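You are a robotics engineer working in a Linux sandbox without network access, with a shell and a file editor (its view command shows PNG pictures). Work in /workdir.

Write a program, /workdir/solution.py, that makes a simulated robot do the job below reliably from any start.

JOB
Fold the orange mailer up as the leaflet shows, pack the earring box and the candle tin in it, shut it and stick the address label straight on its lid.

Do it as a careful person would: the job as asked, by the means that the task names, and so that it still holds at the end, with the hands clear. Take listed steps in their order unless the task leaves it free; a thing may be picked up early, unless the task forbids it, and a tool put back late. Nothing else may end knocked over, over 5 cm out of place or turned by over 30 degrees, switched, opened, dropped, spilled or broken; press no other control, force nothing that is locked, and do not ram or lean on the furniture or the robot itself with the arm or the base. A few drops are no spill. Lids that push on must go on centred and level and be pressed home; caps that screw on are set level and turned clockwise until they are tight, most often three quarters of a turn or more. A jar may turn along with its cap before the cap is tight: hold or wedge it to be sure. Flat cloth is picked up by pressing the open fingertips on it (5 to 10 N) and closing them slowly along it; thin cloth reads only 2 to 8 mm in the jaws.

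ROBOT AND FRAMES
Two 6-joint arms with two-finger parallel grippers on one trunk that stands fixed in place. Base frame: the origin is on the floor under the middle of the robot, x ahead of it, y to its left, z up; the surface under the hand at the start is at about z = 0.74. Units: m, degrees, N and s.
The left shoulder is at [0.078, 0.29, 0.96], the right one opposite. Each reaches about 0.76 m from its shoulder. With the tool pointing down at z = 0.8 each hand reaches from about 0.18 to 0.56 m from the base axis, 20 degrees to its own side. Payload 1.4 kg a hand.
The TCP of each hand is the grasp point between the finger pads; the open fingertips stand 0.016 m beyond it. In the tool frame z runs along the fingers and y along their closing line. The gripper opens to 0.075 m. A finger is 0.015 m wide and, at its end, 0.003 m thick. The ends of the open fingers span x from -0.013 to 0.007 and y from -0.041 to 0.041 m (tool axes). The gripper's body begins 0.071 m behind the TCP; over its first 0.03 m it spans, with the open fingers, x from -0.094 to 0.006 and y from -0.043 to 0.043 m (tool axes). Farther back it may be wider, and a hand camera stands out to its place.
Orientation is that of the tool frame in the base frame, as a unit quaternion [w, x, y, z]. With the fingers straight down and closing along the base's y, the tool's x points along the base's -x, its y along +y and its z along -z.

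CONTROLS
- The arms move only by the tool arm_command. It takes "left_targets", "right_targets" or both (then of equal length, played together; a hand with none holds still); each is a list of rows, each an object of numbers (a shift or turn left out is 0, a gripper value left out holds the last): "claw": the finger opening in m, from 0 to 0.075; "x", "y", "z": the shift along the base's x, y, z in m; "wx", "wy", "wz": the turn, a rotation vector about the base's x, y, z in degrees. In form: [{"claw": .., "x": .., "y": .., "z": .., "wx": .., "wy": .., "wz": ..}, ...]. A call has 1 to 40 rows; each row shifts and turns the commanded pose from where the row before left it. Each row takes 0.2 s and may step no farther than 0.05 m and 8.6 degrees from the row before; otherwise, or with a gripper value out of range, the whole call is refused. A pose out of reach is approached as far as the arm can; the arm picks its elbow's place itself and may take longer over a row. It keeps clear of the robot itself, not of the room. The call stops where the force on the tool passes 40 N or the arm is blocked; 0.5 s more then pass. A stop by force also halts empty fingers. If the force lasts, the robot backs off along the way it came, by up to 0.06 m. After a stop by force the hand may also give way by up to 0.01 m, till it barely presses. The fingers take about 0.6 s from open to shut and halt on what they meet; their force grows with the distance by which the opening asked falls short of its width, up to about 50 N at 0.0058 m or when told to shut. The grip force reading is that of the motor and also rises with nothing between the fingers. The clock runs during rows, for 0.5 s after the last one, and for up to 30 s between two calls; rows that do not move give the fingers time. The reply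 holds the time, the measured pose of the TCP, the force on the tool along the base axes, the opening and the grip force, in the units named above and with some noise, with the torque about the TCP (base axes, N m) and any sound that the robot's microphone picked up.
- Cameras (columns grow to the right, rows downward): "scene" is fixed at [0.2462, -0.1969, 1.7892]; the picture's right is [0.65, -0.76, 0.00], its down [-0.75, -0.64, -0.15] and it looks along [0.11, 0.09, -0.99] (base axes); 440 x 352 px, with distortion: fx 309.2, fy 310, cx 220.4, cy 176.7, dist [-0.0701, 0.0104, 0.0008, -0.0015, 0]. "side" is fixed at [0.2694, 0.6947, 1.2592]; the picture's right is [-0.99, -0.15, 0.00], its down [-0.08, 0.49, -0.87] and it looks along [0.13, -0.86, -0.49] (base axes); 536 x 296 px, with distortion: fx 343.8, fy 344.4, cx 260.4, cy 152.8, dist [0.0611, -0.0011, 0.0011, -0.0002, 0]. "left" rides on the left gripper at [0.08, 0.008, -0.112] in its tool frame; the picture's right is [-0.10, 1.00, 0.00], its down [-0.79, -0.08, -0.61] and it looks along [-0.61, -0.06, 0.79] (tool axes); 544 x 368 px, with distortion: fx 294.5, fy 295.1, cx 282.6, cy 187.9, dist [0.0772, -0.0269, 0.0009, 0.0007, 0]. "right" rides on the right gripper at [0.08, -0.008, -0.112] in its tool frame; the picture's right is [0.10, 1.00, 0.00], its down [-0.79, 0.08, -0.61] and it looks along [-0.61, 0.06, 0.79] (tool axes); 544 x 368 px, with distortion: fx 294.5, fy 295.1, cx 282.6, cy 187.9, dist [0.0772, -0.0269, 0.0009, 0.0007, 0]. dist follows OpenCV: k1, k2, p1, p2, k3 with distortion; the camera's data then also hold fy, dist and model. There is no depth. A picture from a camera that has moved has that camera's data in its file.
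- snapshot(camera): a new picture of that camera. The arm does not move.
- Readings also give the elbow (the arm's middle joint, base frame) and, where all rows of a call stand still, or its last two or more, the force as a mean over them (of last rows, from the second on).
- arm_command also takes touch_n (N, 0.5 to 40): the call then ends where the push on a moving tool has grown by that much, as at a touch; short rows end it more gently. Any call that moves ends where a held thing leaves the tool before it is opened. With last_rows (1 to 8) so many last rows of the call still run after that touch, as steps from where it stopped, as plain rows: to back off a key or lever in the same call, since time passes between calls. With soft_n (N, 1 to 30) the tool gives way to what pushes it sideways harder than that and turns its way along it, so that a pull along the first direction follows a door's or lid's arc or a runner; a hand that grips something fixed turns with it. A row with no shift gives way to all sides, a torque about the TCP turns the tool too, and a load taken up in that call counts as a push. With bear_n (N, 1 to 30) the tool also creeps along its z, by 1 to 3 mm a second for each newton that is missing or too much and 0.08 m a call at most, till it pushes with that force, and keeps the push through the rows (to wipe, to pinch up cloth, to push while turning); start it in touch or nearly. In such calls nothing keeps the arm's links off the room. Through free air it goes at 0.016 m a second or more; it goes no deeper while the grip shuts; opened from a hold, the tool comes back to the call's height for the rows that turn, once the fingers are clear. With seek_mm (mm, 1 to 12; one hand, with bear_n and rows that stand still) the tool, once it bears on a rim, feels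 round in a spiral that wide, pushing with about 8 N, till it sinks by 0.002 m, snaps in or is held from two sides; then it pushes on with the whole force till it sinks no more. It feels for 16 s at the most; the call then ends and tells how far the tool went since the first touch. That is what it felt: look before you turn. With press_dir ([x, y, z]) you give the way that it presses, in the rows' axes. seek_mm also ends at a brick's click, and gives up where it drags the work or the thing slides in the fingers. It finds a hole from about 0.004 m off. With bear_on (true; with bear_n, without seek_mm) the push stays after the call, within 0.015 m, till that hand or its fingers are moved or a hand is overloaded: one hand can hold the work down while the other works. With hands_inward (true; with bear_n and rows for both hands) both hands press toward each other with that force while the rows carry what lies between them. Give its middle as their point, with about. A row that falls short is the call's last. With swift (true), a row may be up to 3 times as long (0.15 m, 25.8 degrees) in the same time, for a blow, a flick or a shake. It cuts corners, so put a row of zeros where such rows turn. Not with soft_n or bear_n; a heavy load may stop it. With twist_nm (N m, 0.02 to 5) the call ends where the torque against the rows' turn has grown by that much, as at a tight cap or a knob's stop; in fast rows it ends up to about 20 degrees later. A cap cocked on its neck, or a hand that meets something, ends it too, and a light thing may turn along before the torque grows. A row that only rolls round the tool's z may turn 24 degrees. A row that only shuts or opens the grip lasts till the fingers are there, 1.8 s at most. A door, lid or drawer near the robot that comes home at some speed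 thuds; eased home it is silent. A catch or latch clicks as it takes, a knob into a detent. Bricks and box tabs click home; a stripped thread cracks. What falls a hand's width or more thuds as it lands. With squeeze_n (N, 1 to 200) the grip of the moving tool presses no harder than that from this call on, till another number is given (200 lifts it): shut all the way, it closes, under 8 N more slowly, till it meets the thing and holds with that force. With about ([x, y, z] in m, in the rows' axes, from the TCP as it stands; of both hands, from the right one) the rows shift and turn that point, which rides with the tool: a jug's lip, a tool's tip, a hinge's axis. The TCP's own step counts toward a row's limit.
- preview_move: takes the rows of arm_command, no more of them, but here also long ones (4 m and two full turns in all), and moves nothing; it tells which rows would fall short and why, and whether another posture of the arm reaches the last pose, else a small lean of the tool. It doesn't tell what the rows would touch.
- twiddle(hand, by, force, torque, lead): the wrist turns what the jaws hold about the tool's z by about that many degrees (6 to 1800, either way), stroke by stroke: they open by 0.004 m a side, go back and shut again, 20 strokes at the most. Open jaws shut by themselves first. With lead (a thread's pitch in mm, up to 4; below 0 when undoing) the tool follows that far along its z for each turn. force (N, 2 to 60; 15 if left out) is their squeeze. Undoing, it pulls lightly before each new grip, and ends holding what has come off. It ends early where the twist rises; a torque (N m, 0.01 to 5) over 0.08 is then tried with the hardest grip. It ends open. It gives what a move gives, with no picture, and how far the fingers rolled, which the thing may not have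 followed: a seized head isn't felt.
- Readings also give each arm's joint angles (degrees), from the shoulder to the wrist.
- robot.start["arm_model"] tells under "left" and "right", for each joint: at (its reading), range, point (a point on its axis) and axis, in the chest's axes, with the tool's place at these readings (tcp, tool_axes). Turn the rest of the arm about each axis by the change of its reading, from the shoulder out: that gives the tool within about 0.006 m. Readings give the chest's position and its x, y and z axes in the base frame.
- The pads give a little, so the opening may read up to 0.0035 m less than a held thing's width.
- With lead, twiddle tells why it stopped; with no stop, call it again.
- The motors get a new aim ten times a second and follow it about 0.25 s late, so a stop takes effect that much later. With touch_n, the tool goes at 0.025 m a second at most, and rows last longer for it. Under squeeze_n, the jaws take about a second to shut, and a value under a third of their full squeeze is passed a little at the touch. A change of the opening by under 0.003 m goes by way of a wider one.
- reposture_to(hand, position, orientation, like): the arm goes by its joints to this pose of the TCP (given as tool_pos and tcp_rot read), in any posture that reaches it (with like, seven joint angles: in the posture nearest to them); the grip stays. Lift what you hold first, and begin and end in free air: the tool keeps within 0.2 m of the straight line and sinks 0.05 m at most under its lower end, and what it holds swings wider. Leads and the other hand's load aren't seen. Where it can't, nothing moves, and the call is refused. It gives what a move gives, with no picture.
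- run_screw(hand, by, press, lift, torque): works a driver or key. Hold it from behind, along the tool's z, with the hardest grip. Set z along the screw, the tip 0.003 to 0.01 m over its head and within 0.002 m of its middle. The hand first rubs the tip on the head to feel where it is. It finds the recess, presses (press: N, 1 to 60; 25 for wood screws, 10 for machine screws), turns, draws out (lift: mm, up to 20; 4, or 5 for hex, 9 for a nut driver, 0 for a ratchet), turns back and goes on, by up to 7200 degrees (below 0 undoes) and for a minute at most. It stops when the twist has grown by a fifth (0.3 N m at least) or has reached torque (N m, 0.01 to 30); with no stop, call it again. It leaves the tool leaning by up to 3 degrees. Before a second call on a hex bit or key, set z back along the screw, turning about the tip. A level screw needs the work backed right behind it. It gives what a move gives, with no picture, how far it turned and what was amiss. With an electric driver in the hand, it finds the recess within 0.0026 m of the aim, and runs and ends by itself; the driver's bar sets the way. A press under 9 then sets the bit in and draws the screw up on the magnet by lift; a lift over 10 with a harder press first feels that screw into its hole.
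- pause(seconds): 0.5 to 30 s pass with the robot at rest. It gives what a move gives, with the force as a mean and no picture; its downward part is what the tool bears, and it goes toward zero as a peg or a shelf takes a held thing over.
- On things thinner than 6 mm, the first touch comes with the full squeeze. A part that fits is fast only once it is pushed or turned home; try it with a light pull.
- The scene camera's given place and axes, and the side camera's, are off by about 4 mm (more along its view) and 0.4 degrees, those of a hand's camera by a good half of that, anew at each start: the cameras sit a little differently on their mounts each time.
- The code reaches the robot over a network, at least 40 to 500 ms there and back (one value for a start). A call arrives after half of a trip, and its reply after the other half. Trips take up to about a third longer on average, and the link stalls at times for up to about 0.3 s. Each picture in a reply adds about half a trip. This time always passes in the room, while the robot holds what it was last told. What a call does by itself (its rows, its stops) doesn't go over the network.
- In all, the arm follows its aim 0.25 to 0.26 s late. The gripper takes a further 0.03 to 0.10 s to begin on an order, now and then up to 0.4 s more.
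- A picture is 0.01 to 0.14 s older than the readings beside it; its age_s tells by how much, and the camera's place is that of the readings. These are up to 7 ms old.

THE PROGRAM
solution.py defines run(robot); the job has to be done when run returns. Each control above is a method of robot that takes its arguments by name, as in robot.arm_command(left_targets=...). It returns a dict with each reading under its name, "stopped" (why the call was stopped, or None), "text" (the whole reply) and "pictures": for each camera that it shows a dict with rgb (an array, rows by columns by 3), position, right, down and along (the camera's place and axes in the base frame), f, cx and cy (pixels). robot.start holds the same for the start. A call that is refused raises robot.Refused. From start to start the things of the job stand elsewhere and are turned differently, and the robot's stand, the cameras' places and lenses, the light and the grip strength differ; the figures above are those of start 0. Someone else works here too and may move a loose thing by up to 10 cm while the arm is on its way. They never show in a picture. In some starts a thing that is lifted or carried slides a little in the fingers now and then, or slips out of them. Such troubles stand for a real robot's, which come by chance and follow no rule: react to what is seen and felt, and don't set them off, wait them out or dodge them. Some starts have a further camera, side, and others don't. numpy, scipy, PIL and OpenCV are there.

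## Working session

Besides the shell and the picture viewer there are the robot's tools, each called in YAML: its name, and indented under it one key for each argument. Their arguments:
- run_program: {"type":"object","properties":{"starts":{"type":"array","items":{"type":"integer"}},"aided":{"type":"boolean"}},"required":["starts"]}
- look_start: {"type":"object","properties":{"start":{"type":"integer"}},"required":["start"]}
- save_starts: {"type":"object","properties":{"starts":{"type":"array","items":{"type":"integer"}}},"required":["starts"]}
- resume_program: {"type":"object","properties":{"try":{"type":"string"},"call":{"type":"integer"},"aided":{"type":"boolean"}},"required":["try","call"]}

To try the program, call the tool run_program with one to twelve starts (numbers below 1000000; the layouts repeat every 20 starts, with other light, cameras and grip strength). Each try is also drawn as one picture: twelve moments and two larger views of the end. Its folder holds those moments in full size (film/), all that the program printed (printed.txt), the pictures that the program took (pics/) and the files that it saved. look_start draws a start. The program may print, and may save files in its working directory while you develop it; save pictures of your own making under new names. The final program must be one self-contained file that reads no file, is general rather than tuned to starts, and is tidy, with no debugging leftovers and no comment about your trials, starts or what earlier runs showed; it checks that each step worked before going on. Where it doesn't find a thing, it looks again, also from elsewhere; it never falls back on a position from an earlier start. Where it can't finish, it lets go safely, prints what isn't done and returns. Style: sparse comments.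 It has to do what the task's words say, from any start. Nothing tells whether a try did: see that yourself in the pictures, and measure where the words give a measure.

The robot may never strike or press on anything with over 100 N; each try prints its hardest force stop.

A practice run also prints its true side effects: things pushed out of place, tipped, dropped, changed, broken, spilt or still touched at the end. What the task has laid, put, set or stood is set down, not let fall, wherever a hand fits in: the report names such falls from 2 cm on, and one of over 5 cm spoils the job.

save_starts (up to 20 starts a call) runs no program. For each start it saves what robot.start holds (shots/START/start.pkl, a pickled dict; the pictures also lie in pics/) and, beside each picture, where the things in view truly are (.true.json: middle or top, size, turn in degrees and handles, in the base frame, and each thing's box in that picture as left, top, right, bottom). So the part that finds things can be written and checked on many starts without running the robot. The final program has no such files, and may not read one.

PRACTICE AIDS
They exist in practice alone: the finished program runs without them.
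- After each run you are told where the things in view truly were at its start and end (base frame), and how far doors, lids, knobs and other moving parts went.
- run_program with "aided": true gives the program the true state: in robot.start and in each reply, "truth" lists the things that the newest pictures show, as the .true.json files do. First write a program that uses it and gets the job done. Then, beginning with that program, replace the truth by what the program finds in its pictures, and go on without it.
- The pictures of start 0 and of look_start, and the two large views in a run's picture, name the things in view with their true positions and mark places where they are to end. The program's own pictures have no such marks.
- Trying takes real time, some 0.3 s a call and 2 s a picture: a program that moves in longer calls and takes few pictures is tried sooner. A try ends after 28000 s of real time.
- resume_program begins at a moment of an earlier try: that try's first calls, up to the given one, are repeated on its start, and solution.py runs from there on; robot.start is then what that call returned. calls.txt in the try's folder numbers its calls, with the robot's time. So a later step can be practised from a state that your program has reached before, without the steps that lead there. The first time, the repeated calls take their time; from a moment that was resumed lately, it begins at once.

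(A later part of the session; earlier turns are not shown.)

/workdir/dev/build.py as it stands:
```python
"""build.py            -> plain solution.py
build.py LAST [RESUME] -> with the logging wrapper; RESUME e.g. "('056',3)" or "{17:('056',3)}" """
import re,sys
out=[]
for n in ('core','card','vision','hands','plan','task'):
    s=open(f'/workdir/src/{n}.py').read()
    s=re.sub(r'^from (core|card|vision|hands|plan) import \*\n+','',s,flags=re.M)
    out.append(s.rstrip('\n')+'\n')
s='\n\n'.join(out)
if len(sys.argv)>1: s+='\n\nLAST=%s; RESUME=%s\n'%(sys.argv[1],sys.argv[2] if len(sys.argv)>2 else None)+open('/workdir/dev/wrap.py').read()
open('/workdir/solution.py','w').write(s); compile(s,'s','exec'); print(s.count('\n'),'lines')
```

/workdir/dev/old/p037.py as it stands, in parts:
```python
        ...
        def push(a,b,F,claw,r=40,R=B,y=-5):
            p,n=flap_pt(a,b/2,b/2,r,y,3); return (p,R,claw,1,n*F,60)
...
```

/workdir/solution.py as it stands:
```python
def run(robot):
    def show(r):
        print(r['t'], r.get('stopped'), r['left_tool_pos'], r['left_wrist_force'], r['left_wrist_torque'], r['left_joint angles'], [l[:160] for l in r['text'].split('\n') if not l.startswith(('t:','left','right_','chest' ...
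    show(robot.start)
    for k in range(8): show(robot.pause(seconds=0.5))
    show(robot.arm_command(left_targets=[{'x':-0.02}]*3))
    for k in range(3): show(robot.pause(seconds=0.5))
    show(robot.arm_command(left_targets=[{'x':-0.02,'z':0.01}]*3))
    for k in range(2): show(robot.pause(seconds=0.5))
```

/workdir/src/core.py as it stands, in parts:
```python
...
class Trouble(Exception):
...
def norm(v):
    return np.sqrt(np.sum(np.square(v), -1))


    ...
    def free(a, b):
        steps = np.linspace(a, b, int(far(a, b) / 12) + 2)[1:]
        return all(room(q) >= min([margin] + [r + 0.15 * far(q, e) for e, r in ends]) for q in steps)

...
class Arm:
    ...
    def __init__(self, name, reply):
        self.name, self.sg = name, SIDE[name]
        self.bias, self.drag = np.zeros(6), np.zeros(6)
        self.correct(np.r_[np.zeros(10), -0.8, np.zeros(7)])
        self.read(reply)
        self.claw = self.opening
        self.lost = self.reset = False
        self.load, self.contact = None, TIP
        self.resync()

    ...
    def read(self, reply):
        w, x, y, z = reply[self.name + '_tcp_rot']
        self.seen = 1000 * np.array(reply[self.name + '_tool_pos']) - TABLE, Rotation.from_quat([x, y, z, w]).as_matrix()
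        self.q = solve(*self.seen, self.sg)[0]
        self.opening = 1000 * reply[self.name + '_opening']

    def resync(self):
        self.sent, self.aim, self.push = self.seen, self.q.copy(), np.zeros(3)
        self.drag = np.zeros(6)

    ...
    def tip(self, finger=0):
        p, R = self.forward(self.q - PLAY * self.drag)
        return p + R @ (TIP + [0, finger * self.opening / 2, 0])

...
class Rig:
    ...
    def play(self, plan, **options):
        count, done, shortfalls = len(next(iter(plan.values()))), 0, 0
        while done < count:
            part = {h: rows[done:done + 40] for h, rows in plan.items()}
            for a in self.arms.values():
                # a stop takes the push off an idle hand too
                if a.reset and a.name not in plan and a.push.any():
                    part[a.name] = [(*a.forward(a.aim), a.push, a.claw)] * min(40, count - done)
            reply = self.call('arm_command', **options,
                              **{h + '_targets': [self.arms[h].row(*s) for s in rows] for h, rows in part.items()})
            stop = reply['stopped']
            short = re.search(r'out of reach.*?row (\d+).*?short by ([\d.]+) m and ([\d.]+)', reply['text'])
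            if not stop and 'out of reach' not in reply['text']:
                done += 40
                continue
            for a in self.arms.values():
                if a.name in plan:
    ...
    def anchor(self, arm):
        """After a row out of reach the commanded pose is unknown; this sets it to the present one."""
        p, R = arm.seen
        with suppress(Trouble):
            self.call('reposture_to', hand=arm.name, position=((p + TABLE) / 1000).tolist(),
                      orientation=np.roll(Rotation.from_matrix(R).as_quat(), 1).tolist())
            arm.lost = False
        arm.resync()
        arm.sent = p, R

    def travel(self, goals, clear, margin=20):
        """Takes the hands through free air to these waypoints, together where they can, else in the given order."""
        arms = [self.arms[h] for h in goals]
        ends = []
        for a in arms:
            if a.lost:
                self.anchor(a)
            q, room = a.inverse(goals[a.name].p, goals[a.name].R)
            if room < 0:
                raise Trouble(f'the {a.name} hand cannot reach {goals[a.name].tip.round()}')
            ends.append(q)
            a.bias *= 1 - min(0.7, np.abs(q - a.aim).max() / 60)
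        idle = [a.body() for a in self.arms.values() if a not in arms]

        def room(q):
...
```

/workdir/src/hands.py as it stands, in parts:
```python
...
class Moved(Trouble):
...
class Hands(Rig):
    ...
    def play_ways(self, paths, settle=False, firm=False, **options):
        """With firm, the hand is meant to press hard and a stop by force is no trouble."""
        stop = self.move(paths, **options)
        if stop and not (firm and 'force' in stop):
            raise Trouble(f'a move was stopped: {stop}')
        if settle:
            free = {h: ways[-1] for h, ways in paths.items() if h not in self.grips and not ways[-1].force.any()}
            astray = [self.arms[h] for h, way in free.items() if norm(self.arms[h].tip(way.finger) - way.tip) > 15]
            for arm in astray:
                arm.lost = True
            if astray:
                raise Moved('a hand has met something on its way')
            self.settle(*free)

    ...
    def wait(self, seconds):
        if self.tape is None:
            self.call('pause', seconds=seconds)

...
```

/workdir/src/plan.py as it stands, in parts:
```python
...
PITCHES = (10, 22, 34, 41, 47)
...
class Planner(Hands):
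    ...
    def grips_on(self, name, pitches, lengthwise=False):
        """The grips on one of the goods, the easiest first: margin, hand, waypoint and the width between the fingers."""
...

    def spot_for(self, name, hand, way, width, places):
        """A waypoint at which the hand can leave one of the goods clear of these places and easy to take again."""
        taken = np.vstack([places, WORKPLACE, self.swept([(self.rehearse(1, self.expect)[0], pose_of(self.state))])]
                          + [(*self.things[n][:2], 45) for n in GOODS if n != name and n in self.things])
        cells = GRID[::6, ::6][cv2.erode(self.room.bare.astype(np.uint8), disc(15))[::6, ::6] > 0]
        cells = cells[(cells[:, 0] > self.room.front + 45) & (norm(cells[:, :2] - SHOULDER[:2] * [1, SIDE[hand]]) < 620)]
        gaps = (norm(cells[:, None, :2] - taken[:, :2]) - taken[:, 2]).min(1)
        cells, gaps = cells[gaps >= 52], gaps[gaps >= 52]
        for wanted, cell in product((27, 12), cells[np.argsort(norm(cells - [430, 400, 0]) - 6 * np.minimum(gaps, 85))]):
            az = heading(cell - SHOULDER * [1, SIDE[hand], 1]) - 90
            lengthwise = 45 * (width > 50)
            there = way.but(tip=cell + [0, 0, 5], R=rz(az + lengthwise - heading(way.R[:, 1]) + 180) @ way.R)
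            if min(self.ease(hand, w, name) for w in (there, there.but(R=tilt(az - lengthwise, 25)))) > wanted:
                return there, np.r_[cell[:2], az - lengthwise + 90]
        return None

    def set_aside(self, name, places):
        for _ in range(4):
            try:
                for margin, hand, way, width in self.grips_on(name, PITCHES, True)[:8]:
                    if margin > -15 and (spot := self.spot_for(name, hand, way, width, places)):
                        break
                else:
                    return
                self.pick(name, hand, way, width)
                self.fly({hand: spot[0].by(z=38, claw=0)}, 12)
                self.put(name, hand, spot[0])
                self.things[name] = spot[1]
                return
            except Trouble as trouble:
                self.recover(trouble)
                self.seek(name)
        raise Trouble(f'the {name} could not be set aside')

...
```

```bash
cd /workdir; python - <<'E'
def sub(f,a,b):
    s=open(f).read(); assert s.count(a)==1,(f,a,s.count(a)); open(f,'w').write(s.replace(a,b))
sub('src/hands.py',"""            astray = [self.arms[h] for h, way in free.items() if norm(self.arms[h].tip(way.finger) - way.tip) > 15]
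            for arm in astray:
                arm.lost = True
            if astray:
                raise Moved('a hand has met something on its way')
""","""            astray = lambda: [self.arms[h] for h, way in free.items() if norm(self.arms[h].tip(way.finger) - way.tip) > 15]
            if astray():
                # a stretched arm may only be swinging
                self.wait(1.5)
            for arm in astray():
                arm.lost = True
            if astray():
                raise Moved('a hand has met something on its way')
""")
sub('src/core.py',"self.lost = self.reset = False","self.lost = self.reset = self.shaken = False")
sub('src/core.py',"""            for a in self.arms.values():
                if a.name in plan:
                    a.resync()
""","""            for a in self.arms.values():
                a.shaken |= bool(stop)
                if a.name in plan:
                    a.resync()
""")
sub('src/core.py',"""        \"\"\"After a row out of reach the commanded pose is unknown; this sets it to the present one.\"\"\"
        p, R = arm.seen
""","""        \"\"\"After a stop or a row out of reach the commanded pose is uncertain; this sets it to the present one.\"\"\"
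        (p, R), arm.shaken = arm.seen, False
""")
sub('src/core.py',"""        ends = []
        for a in arms:
            if a.lost:
""","""        ends, pushing = [], any(a.push.any() for a in self.arms.values())
        for a in arms:
            if a.lost or a.shaken and not pushing:
""")
sub('src/plan.py',"def spot_for(self, name, hand, way, width, places):","def spot_for(self, name, hand, way, width, places, wanted):")
sub('src/plan.py',"for wanted, cell in product((27, 12), cells[np.argsort(norm(cells - [430, 400, 0]) - 6 * np.minimum(gaps, 85))]):",
 "for cell in cells[np.argsort(norm(cells - [430, 400, 0]) - 6 * np.minimum(gaps, 85))]:")
sub('src/plan.py',"""                for margin, hand, way, width in self.grips_on(name, PITCHES, True)[:8]:
                    if margin > -15 and (spot := self.spot_for(name, hand, way, width, places)):
""","""                for wanted, (margin, hand, way, width) in product((27, 20, 12), self.grips_on(name, PITCHES, True)[:8]):
                    if margin > wanted - 27 and (spot := self.spot_for(name, hand, way, width, places, wanted)):
""")
E
grep -n "left the tool" -r runs/0[89]*/log.txt | wc -l; grep -h "  ! " runs/0[789]*/log.txt | sed 's/[0-9.-]\+/N/g' | cut -c1-110 | sort | uniq -c | sort -rn | head -12
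```

```text
137
    572   ! N None head pan, tilt: [N, N]
    111   ! N stopped in row N (left hand): the held thing left the tool; the commanded pose is now the measured one
    101   ! N None heard: click
     54   ! N stopped in row N (right hand): the held thing left the tool; the commanded pose is now the measured one
     28   ! N None right hand out of reach, approached as far as the arm can: row N (row N: the arm would meet the rob
     12   ! N None right hand out of reach, approached as far as the arm can: row N (row N: joint N at its end (N is a
     11   ! N stopped in row N (left hand): the held thing left the tool; the commanded pose is now the measured one h
      6   ! N None right hand out of reach, approached as far as the arm can: row N (row N: the arm would meet the oth
      3   ! N stopped in row N (right hand): the held thing left the tool; the commanded pose is now the measured one 
      3   ! N stopped in row N (left hand): the arm was blocked; the commanded pose is now the measured one head pan, 
      3   ! N None left hand out of reach, approached as far as the arm can: row N (row N: the arm would meet the robo
      2   ! N stopped in row N (left hand): the force on the tool passed its limit at N N (the readings are from after
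```

```bash
cd /workdir; python - <<'E'
def sub(f,a,b):
    s=open(f).read(); assert s.count(a)==1,(f,a,s.count(a)); open(f,'w').write(s.replace(a,b))
sub('src/hands.py',"""            astray = lambda: [self.arms[h] for h, way in free.items() if norm(self.arms[h].tip(way.finger) - way.tip) > 15]
            if astray():
                # a stretched arm may only be swinging
                self.wait(1.5)
            for arm in astray():
                arm.lost = True
            if astray():
                raise Moved('a hand has met something on its way')
""","""            for hand, way in free.items():
                arm = self.arms[hand]
                if norm(arm.tip(way.finger) - way.tip) > 15:
                    # a stretched arm may only be swinging
                    self.wait(1.5)
                if norm(arm.tip(way.finger) - way.tip) > 15:
                    arm.lost = True
                    raise Moved('a hand has met something on its way')
""")
sub('src/core.py',"a.shaken |= bool(stop)","a.shaken |= bool(stop) and 'left the tool' not in stop")
E
(for n in 12 1 10 19; do echo $n; done) | OMP_NUM_THREADS=1 xargs -P 2 -n 1 python dev/mock.py 2>&1 | sort -n; diff -r keep/src_096 src -x __pycache__ | grep -c '^[<>]'
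```

```text
1 front 324 pss30 30 30 s23 s25 s13 s30 30 30 30 p30 ps29 s23 s30 s16 16 17  V1 (48, -1, -32)>(48, -32)  | t 917 calls 388 pics 134 cpu 26 bad 0
10 front 258 pps30 30 30 ps11 s26 s14 p19 28 30 22 p22 ps30 30 s27 s19 19 19  V1 (48, 1, -32)>(48, -32)  | t 913 calls 388 pics 123 cpu 25 bad 0
12 front 216 s29 30 30 ps24 24 28 26 30 30 30 p30 p21 29 25 s16 16 17  V1 (48, -1, -32)>(48, -32)  | t 800 calls 322 pics 105 cpu 19 bad 0
19 front 210 ppss30 30 30 ps11 s27 s-1 s30 30 30 28 p28 ps28 24 s29 s18 18 28  V1 (48, -1, 0)>(48, 0)  | t 946 calls 397 pics 131 cpu 28 bad 0
49
```

```bash
cd /workdir; python dev/build.py; cp solution.py keep/solution_107.py; rm -rf keep/src_107; cp -r src keep/src_107; python -m pyflakes solution.py 2>&1 | head -3; awk 'length>130' solution.py | wc -l
```

```text
2410 lines
python3.13: No module named pyflakes
0
```

run_program:
  starts: [1070,1071,1072,1073,1074,1075,1076,1077,1078,1079]

```text
start 1070: the program ran to its end; ended at 1171 s after 632 calls; force stops 0; side effects: none; picture: runs/107_start1070/film.png
truly, at the start (base frame, m): orange mailer middle [0.466, 0.025, 0.741], turned 129.0 degrees; earring box middle [0.421, 0.339, 0.748], turned -159.0 degrees; orange mailer inside top [0.463, 0.022, 0.743], turned 129.0 degrees; candle tin middle [0.525, 0.221, 0.748], turned -77.0 degrees; address label middle [0.562, -0.357, 0.815], turned -62.0 degrees; orange mailer lid middle [0.343, -0.076, 0.741], turned to -0.0 degrees (shut 90.0, open 0.0); orange mailer tuck flap middle [0.285, -0.124, 0.741], turned to -0.0 degrees (shut 90.0, open 0.0); orange mailer right inner wall middle [0.354, 0.161, 0.741], turned to -0.0 degrees (shut 90.0, open 0.0); orange mailer right wall top middle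 [0.374, 0.137, 0.741], turned to -0.0 degrees (shut 90.0, open 0.0); orange mailer right back ear middle [0.34, 0.054, 0.741], turned to 0.0 degrees (shut 90.0, open 0.0); orange mailer right outer wall middle [0.395, 0.112, 0.741], turned to -0.0 degrees (shut 90.0, open 0.0); orange mailer left lid wing middle [0.402, -0.148, 0.741], turned to 0.0 degrees (shut 90.0, open 0.0); orange mailer right lid wing middle [0.284, -0.004, 0.741], turned to 0.0 degrees (shut 90.0, open 0.0); orange mailer back wall middle [0.404, -0.026, 0.741], turned to -0.0 degrees (shut 90.0, open 0.0); orange mailer left back ear middle [0.47, -0.104, 0.741], turned to 0.0 degrees (shut 90.0, open 0.0); orange mailer right front ear middle [0.462, 0.154, 0.741], turned to -0.0 degrees (shut 90.0, open 0.0)
truly, at the end (base frame, m): orange mailer middle [0.38, 0.016, 0.741], turned -51.0 degrees; earring box middle [0.398, -0.013, 0.751], turned -138.0 degrees; orange mailer inside top [0.383, 0.018, 0.743], turned -51.0 degrees; candle tin middle [0.362, 0.033, 0.751], turned -27.0 degrees; address label middle [0.391, 0.009, 0.799], turned -51.0 degrees; orange mailer left wall top middle [0.329, 0.078, 0.799], turned to 92.5 degrees (shut 90.0, open 0.0); orange mailer left outer wall middle [0.327, 0.08, 0.771], turned to 89.5 degrees (shut 90.0, open 0.0); orange mailer left front ear middle [0.307, 0.059, 0.769], turned to 89.4 degrees (shut 90.0, open 0.0); orange mailer left inner wall middle [0.332, 0.075, 0.771], turned to 86.8 degrees (shut 90.0, open 0.0); orange mailer left lid wing middle [0.338, 0.068, 0.777], turned to 103.1 degrees (shut 90.0, open 0.0); orange mailer left back ear middle [0.351, 0.096, 0.769], turned to 89.5 degrees (shut 90.0, open 0.0); orange mailer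 front wall middle [0.34, -0.017, 0.77], turned to 89.0 degrees (shut 90.0, open 0.0); orange mailer tuck flap middle [0.342, -0.015, 0.769], turned to 88.2 degrees (shut 90.0, open 0.0); orange mailer lid middle [0.38, 0.016, 0.797], turned to 91.3 degrees (shut 90.0, open 0.0); orange mailer right front ear middle [0.408, -0.065, 0.769], turned to 89.4 degrees (shut 90.0, open 0.0); orange mailer right wall top middle [0.431, -0.046, 0.799], turned to 93.0 degrees (shut 90.0, open 0.0)
truly, parts that move: orange mailer lid turns from 90 (shut) to 0 (open) degrees: -0 at the start, -11.7 to 95.2 on the way, 91.3 at the end; orange mailer tuck flap turns from 90 (shut) to 0 (open) degrees: -0 at the start, -0.1 to 115.9 on the way, 88.2 at the end; orange mailer right inner wall turns from 90 (shut) to 0 (open) degrees: -0 at the start, -0 to 111.4 on the way, 86.3 at the end; orange mailer right wall top turns from 90 (shut) to 0 (open) degrees: -0 at the start, -0 to 94.3 on the way, 93 at the end; orange mailer right back ear turns from 90 (shut) to 0 (open) degrees: 0 at the start, -1.1 to 152.7 on the way, 89.5 at the end; orange mailer right outer wall turns from 90 (shut) to 0 (open) degrees: -0 at the start, -0.2 to 90.5 on the way, 89.5 at the end; orange mailer left lid wing turns from 90 (shut) to 0 (open) degrees: 0 at the start, 0 to 172 on the way, 103.1 at the end; orange mailer right lid wing turns from 90 (shut) to 0 (open) degrees: 0 at the start, 0 to 157.8 on the way, 94.4 at the end
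Done.

start 1071: the program ran to its end; ended at 758 s after 378 calls; force stops 0; side effects: none; picture: runs/107_start1071/film.png
truly, at the start (base frame, m): orange mailer middle [0.372, 0.114, 0.741], turned -136.0 degrees; earring box middle [0.343, 0.383, 0.748], turned 75.0 degrees; orange mailer inside top [0.375, 0.111, 0.743], turned -136.0 degrees; candle tin middle [0.485, 0.355, 0.748], turned 147.0 degrees; address label middle [0.455, -0.201, 0.815], turned -94.0 degrees; orange mailer right inner wall middle [0.244, -0.008, 0.741], turned to -0.0 degrees (shut 90.0, open 0.0); orange mailer right wall top middle [0.267, 0.014, 0.741], turned to -0.0 degrees (shut 90.0, open 0.0); orange mailer right outer wall middle [0.291, 0.036, 0.741], turned to -0.0 degrees (shut 90.0, open 0.0); orange mailer right back ear middle [0.353, -0.014, 0.741], turned to 0.0 degrees (shut 90.0, open 0.0); orange mailer right front ear middle [0.243, 0.1, 0.741], turned to -0.0 degrees (shut 90.0, open 0.0); orange mailer right lid wing middle [0.415, -0.066, 0.741], turned to 0.0 degrees (shut 90.0, open 0.0); orange mailer left front ear middle [0.392, 0.242, 0.741], turned to -0.0 degrees (shut 90.0, open 0.0); orange mailer back wall middle [0.428, 0.055, 0.741], turned to -0.0 degrees (shut 90.0, open 0.0); orange mailer front wall middle [0.317, 0.172, 0.741], turned to 0.0 degrees (shut 90.0, open 0.0); orange mailer lid middle [0.482, -0.002, 0.741], turned to -0.0 degrees (shut 90.0, open 0.0); orange mailer left wall top middle [0.477, 0.214, 0.741], turned to -0.0 degrees (shut 90.0, open 0.0)
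truly, at the end (base frame, m): orange mailer middle [0.379, 0.196, 0.741], turned -158.0 degrees; earring box middle [0.416, 0.474, 0.748], turned 26.0 degrees; orange mailer inside top [0.381, 0.193, 0.743], turned -158.0 degrees; candle tin middle [0.527, 0.395, 0.748], turned 142.0 degrees; address label middle [0.455, -0.201, 0.815], turned -94.0 degrees; orange mailer right front ear middle [0.26, 0.218, 0.765], turned to 0.1 degrees (shut 90.0, open 0.0); orange mailer right lid wing middle [0.324, 0.085, 0.845], turned to 0.4 degrees (shut 90.0, open 0.0); orange mailer right inner wall middle [0.216, 0.13, 0.742], turned to 0.0 degrees (shut 90.0, open 0.0); orange mailer right wall top middle [0.245, 0.141, 0.742], turned to 0.0 degrees (shut 90.0, open 0.0); orange mailer right outer wall middle [0.275, 0.154, 0.742], turned to 0.1 degrees (shut 90.0, open 0.0); orange mailer right back ear middle [0.307, 0.102, 0.768], turned to -0.0 degrees (shut 90.0, open 0.0); orange mailer front wall middle [0.354, 0.257, 0.766], turned to 59.9 degrees (shut 90.0, open 0.0); orange mailer tuck flap middle [0.418, 0.103, 0.918], turned to -0.1 degrees (shut 90.0, open 0.0); orange mailer lid middle [0.41, 0.12, 0.845], turned to 4.2 degrees (shut 90.0, open 0.0); orange mailer back wall middle [0.402, 0.14, 0.769], turned to 71.4 degrees (shut 90.0, open 0.0); orange mailer left front ear middle [0.449, 0.295, 0.765], turned to 0.0 degrees (shut 90.0, open 0.0)
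truly, parts that move: orange mailer right inner wall turns from 90 (shut) to 0 (open) degrees: -0 at the start, -0 to -0 on the way, 0 at the end; orange mailer right wall top turns from 90 (shut) to 0 (open) degrees: -0 at the start, -0 to -0 on the way, 0 at the end; orange mailer right outer wall turns from 90 (shut) to 0 (open) degrees: -0 at the start, -0.4 to 0.5 on the way, 0.1 at the end; orange mailer right back ear turns from 90 (shut) to 0 (open) degrees: 0 at the start, -0.8 to 0.2 on the way, -0 at the end; orange mailer right front ear turns from 90 (shut) to 0 (open) degrees: -0 at the start, -0 to 0.1 on the way, 0.1 at the end; orange mailer right lid wing turns from 90 (shut) to 0 (open) degrees: 0 at the start, 0 to 0.4 on the way, 0.4 at the end; orange mailer left front ear turns from 90 (shut) to 0 (open) degrees: -0 at the start, -0 to -0 on the way, 0 at the end; orange mailer back wall turns from 90 (shut) to 0 (open) degrees: -0 at the start, -0 to 138.2 on the way, 71.4 at the end
no free way for the left hand
no free way for the left hand
no free way for the left hand
no free way for the left hand
the candle tin could not be set aside
no free way for the left hand
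no free way for the left hand
no free way for the left hand
no free way for the left hand
the candle tin could not be set aside
no free way for the left hand
no free way for the left hand
no free way for the left hand
no free way for the left hand
the candle tin could not be set aside
the candle tin is not between the fingers
no free way for the left hand
no free way for the left hand
no free way for the left hand
the candle tin could not be set aside
the mailer has not taken the fold
Not done: the right ears, the left ears, the right side wall, the left side wall, locking the right side wall, locking the left side wall, packing the earring box, packing the candle tin, the tuck flap, the right lid wing, the left lid wing, shutting the lid, pressing the lid home, the address label, keeping the lid shut, checking the label, clearing the hands

start 1072: the program ran to its end; ended at 1494 s after 752 calls; force stops 0; side effects: none; picture: runs/107_start1072/film.png
truly, at the start (base frame, m): orange mailer middle [0.407, -0.006, 0.741], turned -42.0 degrees; earring box middle [0.275, 0.22, 0.748], turned 23.0 degrees; orange mailer inside top [0.41, -0.003, 0.743], turned -42.0 degrees; candle tin middle [0.358, 0.33, 0.748], turned 79.0 degrees; address label middle [0.485, -0.417, 0.815], turned -69.0 degrees; orange mailer left front ear middle [0.278, 0.003, 0.741], turned to -0.0 degrees (shut 90.0, open 0.0); orange mailer front wall middle [0.353, -0.066, 0.741], turned to 0.0 degrees (shut 90.0, open 0.0); orange mailer left outer wall middle [0.323, 0.069, 0.741], turned to -0.0 degrees (shut 90.0, open 0.0); orange mailer left inner wall middle [0.276, 0.112, 0.741], turned to -0.0 degrees (shut 90.0, open 0.0); orange mailer left wall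 top middle [0.299, 0.091, 0.741], turned to -0.0 degrees (shut 90.0, open 0.0); orange mailer left back ear middle [0.384, 0.121, 0.741], turned to 0.0 degrees (shut 90.0, open 0.0); orange mailer right front ear middle [0.43, -0.133, 0.741], turned to -0.0 degrees (shut 90.0, open 0.0); orange mailer left lid wing middle [0.445, 0.175, 0.741], turned to 0.0 degrees (shut 90.0, open 0.0); orange mailer back wall middle [0.461, 0.054, 0.741], turned to -0.0 degrees (shut 90.0, open 0.0); orange mailer right outer wall middle [0.491, -0.081, 0.741], turned to -0.0 degrees (shut 90.0, open 0.0); orange mailer lid middle [0.514, 0.112, 0.741], turned to -0.0 degrees (shut 90.0, open 0.0)
truly, at the end (base frame, m): orange mailer middle [0.414, -0.005, 0.741], turned -61.0 degrees; earring box middle [0.425, -0.034, 0.751], turned -151.0 degrees; orange mailer inside top [0.418, -0.003, 0.743], turned -61.0 degrees; candle tin middle [0.395, 0.018, 0.751], turned 39.0 degrees; address label middle [0.421, -0.013, 0.799], turned -61.0 degrees; orange mailer left wall top middle [0.375, 0.065, 0.799], turned to 91.4 degrees (shut 90.0, open 0.0); orange mailer left front ear middle [0.35, 0.051, 0.769], turned to 89.4 degrees (shut 90.0, open 0.0); orange mailer left outer wall middle [0.374, 0.068, 0.771], turned to 89.5 degrees (shut 90.0, open 0.0); orange mailer left inner wall middle [0.377, 0.062, 0.771], turned to 87.8 degrees (shut 90.0, open 0.0); orange mailer left lid wing middle [0.381, 0.056, 0.776], turned to 97.1 degrees (shut 90.0, open 0.0); orange mailer left back ear middle [0.4, 0.079, 0.769], turned to 89.5 degrees (shut 90.0, open 0.0); orange mailer front wall middle [0.369, -0.03, 0.77], turned to 89.0 degrees (shut 90.0, open 0.0); orange mailer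 tuck flap middle [0.371, -0.029, 0.769], turned to 88.2 degrees (shut 90.0, open 0.0); orange mailer right front ear middle [0.427, -0.089, 0.769], turned to 89.4 degrees (shut 90.0, open 0.0); chimney middle [0.359, 0.455, 0.76], turned -90.0 degrees; orange mailer right wall top middle [0.453, -0.075, 0.8], turned to 90.4 degrees (shut 90.0, open 0.0)
truly, parts that move: orange mailer left front ear turns from 90 (shut) to 0 (open) degrees: -0 at the start, -0 to 163.3 on the way, 89.4 at the end; orange mailer front wall turns from 90 (shut) to 0 (open) degrees: 0 at the start, -0.1 to 105.4 on the way, 89 at the end; orange mailer left outer wall turns from 90 (shut) to 0 (open) degrees: -0 at the start, -0.3 to 90.4 on the way, 89.5 at the end; orange mailer left inner wall turns from 90 (shut) to 0 (open) degrees: -0 at the start, -0 to 104.3 on the way, 87.8 at the end; orange mailer left wall top turns from 90 (shut) to 0 (open) degrees: -0 at the start, -0.1 to 98.1 on the way, 91.4 at the end; orange mailer left back ear turns from 90 (shut) to 0 (open) degrees: 0 at the start, -0.8 to 151.4 on the way, 89.5 at the end; orange mailer right front ear turns from 90 (shut) to 0 (open) degrees: -0 at the start, -0 to 162.6 on the way, 89.4 at the end; orange mailer left lid wing turns from 90 (shut) to 0 (open) degrees: 0 at the start, -1.2 to 163.1 on the way, 97.1 at the end
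a hand has met something on its way
a hand has met something on its way
Done.

start 1073: the program ran to its end; ended at 1258 s after 612 calls; force stops 0; side effects: none; picture: runs/107_start1073/film.png
truly, at the start (base frame, m): orange mailer middle [0.394, 0.019, 0.741], turned -64.0 degrees; earring box middle [0.353, 0.428, 0.748], turned -166.0 degrees; orange mailer inside top [0.398, 0.02, 0.743], turned -64.0 degrees; candle tin middle [0.437, 0.301, 0.748], turned -103.0 degrees; address label middle [0.59, -0.266, 0.815], turned -105.0 degrees; orange mailer front wall middle [0.322, -0.016, 0.741], turned to 0.0 degrees (shut 90.0, open 0.0); orange mailer right front ear middle [0.368, -0.108, 0.741], turned to -0.0 degrees (shut 90.0, open 0.0); orange mailer left inner wall middle [0.317, 0.177, 0.741], turned to -0.0 degrees (shut 90.0, open 0.0); orange mailer left front ear middle [0.278, 0.076, 0.741], turned to -0.0 degrees (shut 90.0, open 0.0); orange mailer left wall top middle [0.331, 0.149, 0.741], turned to -0.0 degrees (shut 90.0, open 0.0); orange mailer left outer wall middle [0.345, 0.12, 0.741], turned to -0.0 degrees (shut 90.0, open 0.0); orange mailer left back ear middle [0.421, 0.145, 0.741], turned to 0.0 degrees (shut 90.0, open 0.0); orange mailer right outer wall middle [0.443, -0.083, 0.741], turned to -0.0 degrees (shut 90.0, open 0.0); orange mailer right wall top middle [0.457, -0.112, 0.741], turned to -0.0 degrees (shut 90.0, open 0.0); orange mailer left lid wing middle [0.497, 0.172, 0.741], turned to 0.0 degrees (shut 90.0, open 0.0); orange mailer right inner wall middle [0.471, -0.14, 0.741], turned to -0.0 degrees (shut 90.0, open 0.0)
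truly, at the end (base frame, m): orange mailer middle [0.429, 0.024, 0.741], turned -78.0 degrees; earring box middle [0.431, -0.003, 0.751], turned -170.0 degrees; orange mailer inside top [0.433, 0.025, 0.743], turned -78.0 degrees; candle tin middle [0.415, 0.053, 0.751], turned -94.0 degrees; address label middle [0.434, 0.01, 0.799], turned -78.0 degrees; orange mailer left front ear middle [0.384, 0.096, 0.77], turned to 89.4 degrees (shut 90.0, open 0.0); orange mailer left wall top middle [0.412, 0.102, 0.799], turned to 92.8 degrees (shut 90.0, open 0.0); orange mailer left outer wall middle [0.412, 0.106, 0.771], turned to 89.5 degrees (shut 90.0, open 0.0); orange mailer left inner wall middle [0.413, 0.099, 0.771], turned to 86.5 degrees (shut 90.0, open 0.0); orange mailer left lid wing middle [0.416, 0.091, 0.776], turned to 99.9 degrees (shut 90.0, open 0.0); orange mailer right front ear middle [0.416, -0.061, 0.77], turned to 89.4 degrees (shut 90.0, open 0.0); orange mailer left back ear middle [0.44, 0.108, 0.769], turned to 89.5 degrees (shut 90.0, open 0.0); orange mailer front wall middle [0.378, 0.013, 0.77], turned to 88.8 degrees (shut 90.0, open 0.0); orange mailer right wall top middle [0.445, -0.055, 0.799], turned to 92.4 degrees (shut 90.0, open 0.0); orange mailer tuck flap middle [0.381, 0.014, 0.769], turned to 88.1 degrees (shut 90.0, open 0.0); orange mailer lid middle [0.429, 0.024, 0.797], turned to 91.4 degrees (shut 90.0, open 0.0)
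truly, parts that move: orange mailer front wall turns from 90 (shut) to 0 (open) degrees: 0 at the start, 0 to 105.3 on the way, 88.8 at the end; orange mailer right front ear turns from 90 (shut) to 0 (open) degrees: -0 at the start, -0 to 162 on the way, 89.4 at the end; orange mailer left inner wall turns from 90 (shut) to 0 (open) degrees: -0 at the start, -0 to 102 on the way, 86.5 at the end; orange mailer left front ear turns from 90 (shut) to 0 (open) degrees: -0 at the start, -0 to 163 on the way, 89.4 at the end; orange mailer left wall top turns from 90 (shut) to 0 (open) degrees: -0 at the start, -0.1 to 98.1 on the way, 92.8 at the end; orange mailer left outer wall turns from 90 (shut) to 0 (open) degrees: -0 at the start, -0.2 to 90.4 on the way, 89.5 at the end; orange mailer left back ear turns from 90 (shut) to 0 (open) degrees: 0 at the start, -0.7 to 150.6 on the way, 89.5 at the end; orange mailer right outer wall turns from 90 (shut) to 0 (open) degrees: -0 at the start, -0.2 to 90.5 on the way, 89.5 at the end
Done.

start 1074: the program ran to its end; ended at 1275 s after 643 calls; force stops 0; side effects: none; picture: runs/107_start1074/film.png
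truly, at the start (base frame, m): orange mailer middle [0.407, 0.051, 0.741], turned -81.0 degrees; earring box middle [0.326, 0.33, 0.748], turned -99.0 degrees; orange mailer inside top [0.411, 0.052, 0.743], turned -81.0 degrees; candle tin middle [0.434, 0.349, 0.748], turned 16.0 degrees; address label middle [0.583, -0.211, 0.815], turned -74.0 degrees; orange mailer right front ear middle [0.346, -0.063, 0.741], turned to -0.0 degrees (shut 90.0, open 0.0); orange mailer front wall middle [0.328, 0.038, 0.741], turned to 0.0 degrees (shut 90.0, open 0.0); orange mailer right outer wall middle [0.426, -0.06, 0.741], turned to -0.0 degrees (shut 90.0, open 0.0); orange mailer right wall top middle [0.431, -0.092, 0.741], turned to -0.0 degrees (shut 90.0, open 0.0); chimney middle [0.409, 0.555, 0.76], turned -90.0 degrees; orange mailer right inner wall middle [0.436, -0.123, 0.741], turned to -0.0 degrees (shut 90.0, open 0.0); chimney middle [0.409, 0.605, 0.76], turned -90.0 degrees; orange mailer left front ear middle [0.313, 0.139, 0.741], turned to -0.0 degrees (shut 90.0, open 0.0); roof bat middle [0.467, 0.575, 0.775], turned -90.0 degrees; gravestone middle [0.409, 0.67, 0.766], turned -90.0 degrees; orange mailer right back ear middle [0.502, -0.037, 0.741], turned to 0.0 degrees (shut 90.0, open 0.0)
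truly, at the end (base frame, m): orange mailer middle [0.408, 0.017, 0.741], turned -77.0 degrees; earring box middle [0.41, -0.015, 0.751], turned -168.0 degrees; orange mailer inside top [0.412, 0.018, 0.743], turned -77.0 degrees; candle tin middle [0.399, 0.043, 0.751], turned 14.0 degrees; address label middle [0.416, 0.009, 0.799], turned -77.0 degrees; orange mailer left wall top middle [0.39, 0.095, 0.799], turned to 92.1 degrees (shut 90.0, open 0.0); orange mailer left front ear middle [0.362, 0.089, 0.77], turned to 89.4 degrees (shut 90.0, open 0.0); orange mailer left outer wall middle [0.39, 0.098, 0.771], turned to 89.5 degrees (shut 90.0, open 0.0); orange mailer left inner wall middle [0.391, 0.091, 0.771], turned to 87.2 degrees (shut 90.0, open 0.0); orange mailer left lid wing middle [0.394, 0.084, 0.776], turned to 98.1 degrees (shut 90.0, open 0.0); orange mailer right front ear middle [0.397, -0.068, 0.77], turned to 89.4 degrees (shut 90.0, open 0.0); orange mailer left back ear middle [0.418, 0.101, 0.769], turned to 89.5 degrees (shut 90.0, open 0.0); orange mailer right wall top middle [0.426, -0.061, 0.799], turned to 92.1 degrees (shut 90.0, open 0.0); orange mailer front wall middle [0.357, 0.005, 0.77], turned to 88.8 degrees (shut 90.0, open 0.0); orange mailer tuck flap middle [0.36, 0.006, 0.769], turned to 88.2 degrees (shut 90.0, open 0.0); orange mailer right outer wall middle [0.427, -0.065, 0.771], turned to 89.5 degrees (shut 90.0, open 0.0)
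truly, parts that move: orange mailer right front ear turns from 90 (shut) to 0 (open) degrees: -0 at the start, -0 to 162.7 on the way, 89.4 at the end; orange mailer front wall turns from 90 (shut) to 0 (open) degrees: 0 at the start, -0.7 to 105 on the way, 88.8 at the end; orange mailer right outer wall turns from 90 (shut) to 0 (open) degrees: -0 at the start, -0.2 to 90.4 on the way, 89.5 at the end; orange mailer right wall top turns from 90 (shut) to 0 (open) degrees: -0 at the start, -0.1 to 94.3 on the way, 92.1 at the end; orange mailer right inner wall turns from 90 (shut) to 0 (open) degrees: -0 at the start, -0 to 109.6 on the way, 87.2 at the end; orange mailer left front ear turns from 90 (shut) to 0 (open) degrees: -0 at the start, -0 to 162 on the way, 89.4 at the end; orange mailer right back ear turns from 90 (shut) to 0 (open) degrees: 0 at the start, -5.3 to 159.3 on the way, 89.5 at the end; orange mailer left inner wall turns from 90 (shut) to 0 (open) degrees: -0 at the start, -0 to 109.3 on the way, 87.2 at the end
the label is still on the printer
Done.

start 1075: the program ran to its end; ended at 1372 s after 644 calls; force stops 0; side effects: none; picture: runs/107_start1075/film.png
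truly, at the start (base frame, m): orange mailer middle [0.467, 0.162, 0.741], turned 137.0 degrees; earring box middle [0.267, 0.236, 0.748], turned -10.0 degrees; orange mailer inside top [0.464, 0.159, 0.743], turned 137.0 degrees; candle tin middle [0.346, 0.429, 0.748], turned 27.0 degrees; address label middle [0.414, -0.314, 0.815], turned -91.0 degrees; orange mailer tuck flap middle [0.308, -0.011, 0.741], turned to -0.0 degrees (shut 90.0, open 0.0); orange mailer lid middle [0.359, 0.044, 0.741], turned to -0.0 degrees (shut 90.0, open 0.0); orange mailer right lid wing middle [0.29, 0.107, 0.741], turned to 0.0 degrees (shut 90.0, open 0.0); orange mailer left lid wing middle [0.427, -0.019, 0.741], turned to 0.0 degrees (shut 90.0, open 0.0); orange mailer right inner wall middle [0.337, 0.281, 0.741], turned to -0.0 degrees (shut 90.0, open 0.0); orange mailer back wall middle [0.412, 0.102, 0.741], turned to -0.0 degrees (shut 90.0, open 0.0); orange mailer right wall top middle [0.36, 0.26, 0.741], turned to -0.0 degrees (shut 90.0, open 0.0); orange mailer right outer wall middle [0.384, 0.238, 0.741], turned to -0.0 degrees (shut 90.0, open 0.0); orange mailer right back ear middle [0.338, 0.173, 0.741], turned to 0.0 degrees (shut 90.0, open 0.0); orange mailer left back ear middle [0.489, 0.034, 0.741], turned to 0.0 degrees (shut 90.0, open 0.0); orange mailer right front ear middle [0.445, 0.289, 0.741], turned to -0.0 degrees (shut 90.0, open 0.0)
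truly, at the end (base frame, m): orange mailer middle [0.399, 0.02, 0.741], turned -60.0 degrees; earring box middle [0.411, -0.006, 0.751], turned -151.0 degrees; orange mailer inside top [0.403, 0.022, 0.743], turned -60.0 degrees; candle tin middle [0.381, 0.044, 0.751], turned 27.0 degrees; address label middle [0.408, 0.011, 0.799], turned -61.0 degrees; orange mailer left wall top middle [0.36, 0.09, 0.799], turned to 92.3 degrees (shut 90.0, open 0.0); orange mailer left front ear middle [0.334, 0.075, 0.77], turned to 89.4 degrees (shut 90.0, open 0.0); orange mailer left outer wall middle [0.358, 0.093, 0.771], turned to 89.5 degrees (shut 90.0, open 0.0); orange mailer left inner wall middle [0.362, 0.087, 0.771], turned to 86.9 degrees (shut 90.0, open 0.0); orange mailer left lid wing middle [0.366, 0.08, 0.776], turned to 99.1 degrees (shut 90.0, open 0.0); orange mailer left back ear middle [0.384, 0.104, 0.769], turned to 89.5 degrees (shut 90.0, open 0.0); orange mailer front wall middle [0.354, -0.005, 0.77], turned to 88.8 degrees (shut 90.0, open 0.0); orange mailer tuck flap middle [0.357, -0.004, 0.769], turned to 88.2 degrees (shut 90.0, open 0.0); orange mailer lid middle [0.399, 0.02, 0.797], turned to 91.3 degrees (shut 90.0, open 0.0); orange mailer right front ear middle [0.413, -0.064, 0.77], turned to 89.4 degrees (shut 90.0, open 0.0); label feeder middle [0.459, -0.315, 0.777], turned -91.0 degrees
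truly, parts that move: orange mailer tuck flap turns from 90 (shut) to 0 (open) degrees: -0 at the start, -0.1 to 120.6 on the way, 88.2 at the end; orange mailer lid turns from 90 (shut) to 0 (open) degrees: -0 at the start, -9.9 to 94.5 on the way, 91.3 at the end; orange mailer right lid wing turns from 90 (shut) to 0 (open) degrees: 0 at the start, 0 to 172 on the way, 103.1 at the end; orange mailer left lid wing turns from 90 (shut) to 0 (open) degrees: 0 at the start, -1.2 to 165.7 on the way, 99.1 at the end; orange mailer right inner wall turns from 90 (shut) to 0 (open) degrees: -0 at the start, -0 to 111.3 on the way, 86.9 at the end; orange mailer back wall turns from 90 (shut) to 0 (open) degrees: -0 at the start, -0 to 138 on the way, 91.3 at the end; orange mailer right wall top turns from 90 (shut) to 0 (open) degrees: -0 at the start, -0 to 94.3 on the way, 92.4 at the end; orange mailer right outer wall turns from 90 (shut) to 0 (open) degrees: -0 at the start, -0.2 to 90.6 on the way, 89.5 at the end
Done.

start 1076: the program ran to its end; ended at 1324 s after 675 calls; force stops 0; side effects: none; picture: runs/107_start1076/film.png
truly, at the start (base frame, m): orange mailer middle [0.362, 0.062, 0.741], turned 117.0 degrees; earring box middle [0.428, 0.333, 0.748], turned -140.0 degrees; orange mailer inside top [0.358, 0.06, 0.743], turned 117.0 degrees; candle tin middle [0.497, 0.241, 0.748], turned -52.0 degrees; address label middle [0.298, -0.234, 0.815], turned -129.0 degrees; orange mailer left lid wing middle [0.261, -0.093, 0.741], turned to 0.0 degrees (shut 90.0, open 0.0); orange mailer lid middle [0.219, -0.01, 0.741], turned to -0.0 degrees (shut 90.0, open 0.0); orange mailer left back ear middle [0.337, -0.065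, 0.741], turned to 0.0 degrees (shut 90.0, open 0.0); orange mailer back wall middle [0.29, 0.026, 0.741], turned to -0.0 degrees (shut 90.0, open 0.0); orange mailer right inner wall middle [0.282, 0.219, 0.741], turned to -0.0 degrees (shut 90.0, open 0.0); orange mailer tuck flap middle [0.152, -0.044, 0.741], turned to -0.0 degrees (shut 90.0, open 0.0); orange mailer right wall top middle [0.297, 0.191, 0.741], turned to -0.0 degrees (shut 90.0, open 0.0); orange mailer right outer wall middle [0.311, 0.162, 0.741], turned to -0.0 degrees (shut 90.0, open 0.0); orange mailer right front ear middle [0.386, 0.189, 0.741], turned to -0.0 degrees (shut 90.0, open 0.0); orange mailer left outer wall middle [0.413, -0.039, 0.741], turned to -0.0 degrees (shut 90.0, open 0.0); orange mailer left wall top middle [0.427, -0.067, 0.741], turned to -0.0 degrees (shut 90.0, open 0.0)
truly, at the end (base frame, m): orange mailer middle [0.418, 0.063, 0.741], turned -79.0 degrees; candle tin middle [0.407, 0.091, 0.751], turned -33.0 degrees; address label middle [0.423, 0.055, 0.799], turned -79.0 degrees; label feeder middle [0.333, -0.262, 0.777], turned -129.0 degrees; orange mailer left wall top middle [0.403, 0.141, 0.799], turned to 92.9 degrees (shut 90.0, open 0.0); orange mailer left outer wall middle [0.403, 0.145, 0.771], turned to 89.5 degrees (shut 90.0, open 0.0); orange mailer left inner wall middle [0.404, 0.138, 0.771], turned to 86.3 degrees (shut 90.0, open 0.0); orange mailer left lid wing middle [0.408, 0.131, 0.776], turned to 98.0 degrees (shut 90.0, open 0.0); orange mailer front wall middle [0.367, 0.053, 0.77], turned to 89.0 degrees (shut 90.0, open 0.0); orange mailer tuck flap middle [0.371, 0.054, 0.769], turned to 86.4 degrees (shut 90.0, open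 0.0); orange mailer lid middle [0.42, 0.063, 0.797], turned to 92.9 degrees (shut 90.0, open 0.0); chimney middle [0.309, 0.505, 0.76], turned -90.0 degrees; orange mailer right front ear middle [0.404, -0.022, 0.769], turned to 89.4 degrees (shut 90.0, open 0.0); orange mailer right wall top middle [0.433, -0.016, 0.799], turned to 92.6 degrees (shut 90.0, open 0.0); orange mailer back wall middle [0.469, 0.072, 0.771], turned to 89.7 degrees (shut 90.0, open 0.0); roof bat middle [0.367, 0.525, 0.775], turned -90.0 degrees
truly, parts that move: orange mailer left lid wing turns from 90 (shut) to 0 (open) degrees: 0 at the start, -1.5 to 164.6 on the way, 98 at the end; orange mailer lid turns from 90 (shut) to 0 (open) degrees: -0 at the start, -8.8 to 97.4 on the way, 92.9 at the end; orange mailer left back ear turns from 90 (shut) to 0 (open) degrees: 0 at the start, -0.9 to 154 on the way, 89.4 at the end; orange mailer back wall turns from 90 (shut) to 0 (open) degrees: -0 at the start, -0 to 138.2 on the way, 89.7 at the end; orange mailer right inner wall turns from 90 (shut) to 0 (open) degrees: -0 at the start, -0 to 109.5 on the way, 86.7 at the end; orange mailer tuck flap turns from 90 (shut) to 0 (open) degrees: -0 at the start, -0.3 to 117.1 on the way, 86.4 at the end; orange mailer right wall top turns from 90 (shut) to 0 (open) degrees: -0 at the start, -0.1 to 94.4 on the way, 92.6 at the end; orange mailer right outer wall turns from 90 (shut) to 0 (open) degrees: -0 at the start, -0.2 to 90.4 on the way, 89.5 at the end
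the candle tin is not between the fingers
the mailer has been moved
Done.

start 1077: the program ran to its end; ended at 1162 s after 674 calls; force stops 0; side effects: none; picture: runs/107_start1077/film.png
truly, at the start (base frame, m): orange mailer middle [0.376, -0.01, 0.741], turned -97.0 degrees; earring box middle [0.351, 0.301, 0.748], turned -130.0 degrees; orange mailer inside top [0.38, -0.011, 0.743], turned -97.0 degrees; candle tin middle [0.451, 0.268, 0.748], turned -139.0 degrees; address label middle [0.388, -0.325, 0.815], turned -88.0 degrees; orange mailer right front ear middle [0.285, -0.102, 0.741], turned to -0.0 degrees (shut 90.0, open 0.0); orange mailer right outer wall middle [0.362, -0.122, 0.741], turned to -0.0 degrees (shut 90.0, open 0.0); orange mailer right wall top middle [0.358, -0.154, 0.741], turned to -0.0 degrees (shut 90.0, open 0.0); orange mailer right inner wall middle [0.354, -0.185, 0.741], turned to -0.0 degrees (shut 90.0, open 0.0); orange mailer front wall middle [0.296, 0.0, 0.741], turned to 0.0 degrees (shut 90.0, open 0.0); orange mailer right back ear middle [0.442, -0.121, 0.741], turned to 0.0 degrees (shut 90.0, open 0.0); orange mailer left front ear middle [0.31, 0.101, 0.741], turned to -0.0 degrees (shut 90.0, open 0.0); orange mailer back wall middle [0.456, -0.02, 0.741], turned to -0.0 degrees (shut 90.0, open 0.0); orange mailer left wall top middle [0.394, 0.134, 0.741], turned to -0.0 degrees (shut 90.0, open 0.0); orange mailer left outer wall middle [0.39, 0.102, 0.741], turned to -0.0 degrees (shut 90.0, open 0.0); orange mailer left inner wall middle [0.398, 0.165, 0.741], turned to -0.0 degrees (shut 90.0, open 0.0)
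truly, at the end (base frame, m): orange mailer middle [0.413, 0.016, 0.741], turned -70.0 degrees; earring box middle [0.422, -0.013, 0.751], turned -160.0 degrees; orange mailer inside top [0.417, 0.018, 0.743], turned -70.0 degrees; candle tin middle [0.397, 0.04, 0.751], turned -122.0 degrees; address label middle [0.423, 0.004, 0.799], turned -70.0 degrees; orange mailer left wall top middle [0.386, 0.092, 0.799], turned to 92.1 degrees (shut 90.0, open 0.0); orange mailer left front ear middle [0.359, 0.082, 0.769], turned to 89.4 degrees (shut 90.0, open 0.0); orange mailer left outer wall middle [0.385, 0.095, 0.771], turned to 89.5 degrees (shut 90.0, open 0.0); orange mailer left inner wall middle [0.388, 0.088, 0.771], turned to 87.1 degrees (shut 90.0, open 0.0); orange mailer left lid wing middle [0.391, 0.082, 0.776], turned to 98.5 degrees (shut 90.0, open 0.0); label feeder middle [0.433, -0.323, 0.777], turned -88.0 degrees; orange mailer left back ear middle [0.413, 0.102, 0.769], turned to 89.4 degrees (shut 90.0, open 0.0); orange mailer right front ear middle [0.412, -0.069, 0.769], turned to 89.4 degrees (shut 90.0, open 0.0); orange mailer front wall middle [0.364, -0.001, 0.77], turned to 89.3 degrees (shut 90.0, open 0.0); orange mailer tuck flap middle [0.367, 0.0, 0.769], turned to 87.8 degrees (shut 90.0, open 0.0); orange mailer right wall top middle [0.44, -0.059, 0.799], turned to 92.3 degrees (shut 90.0, open 0.0)
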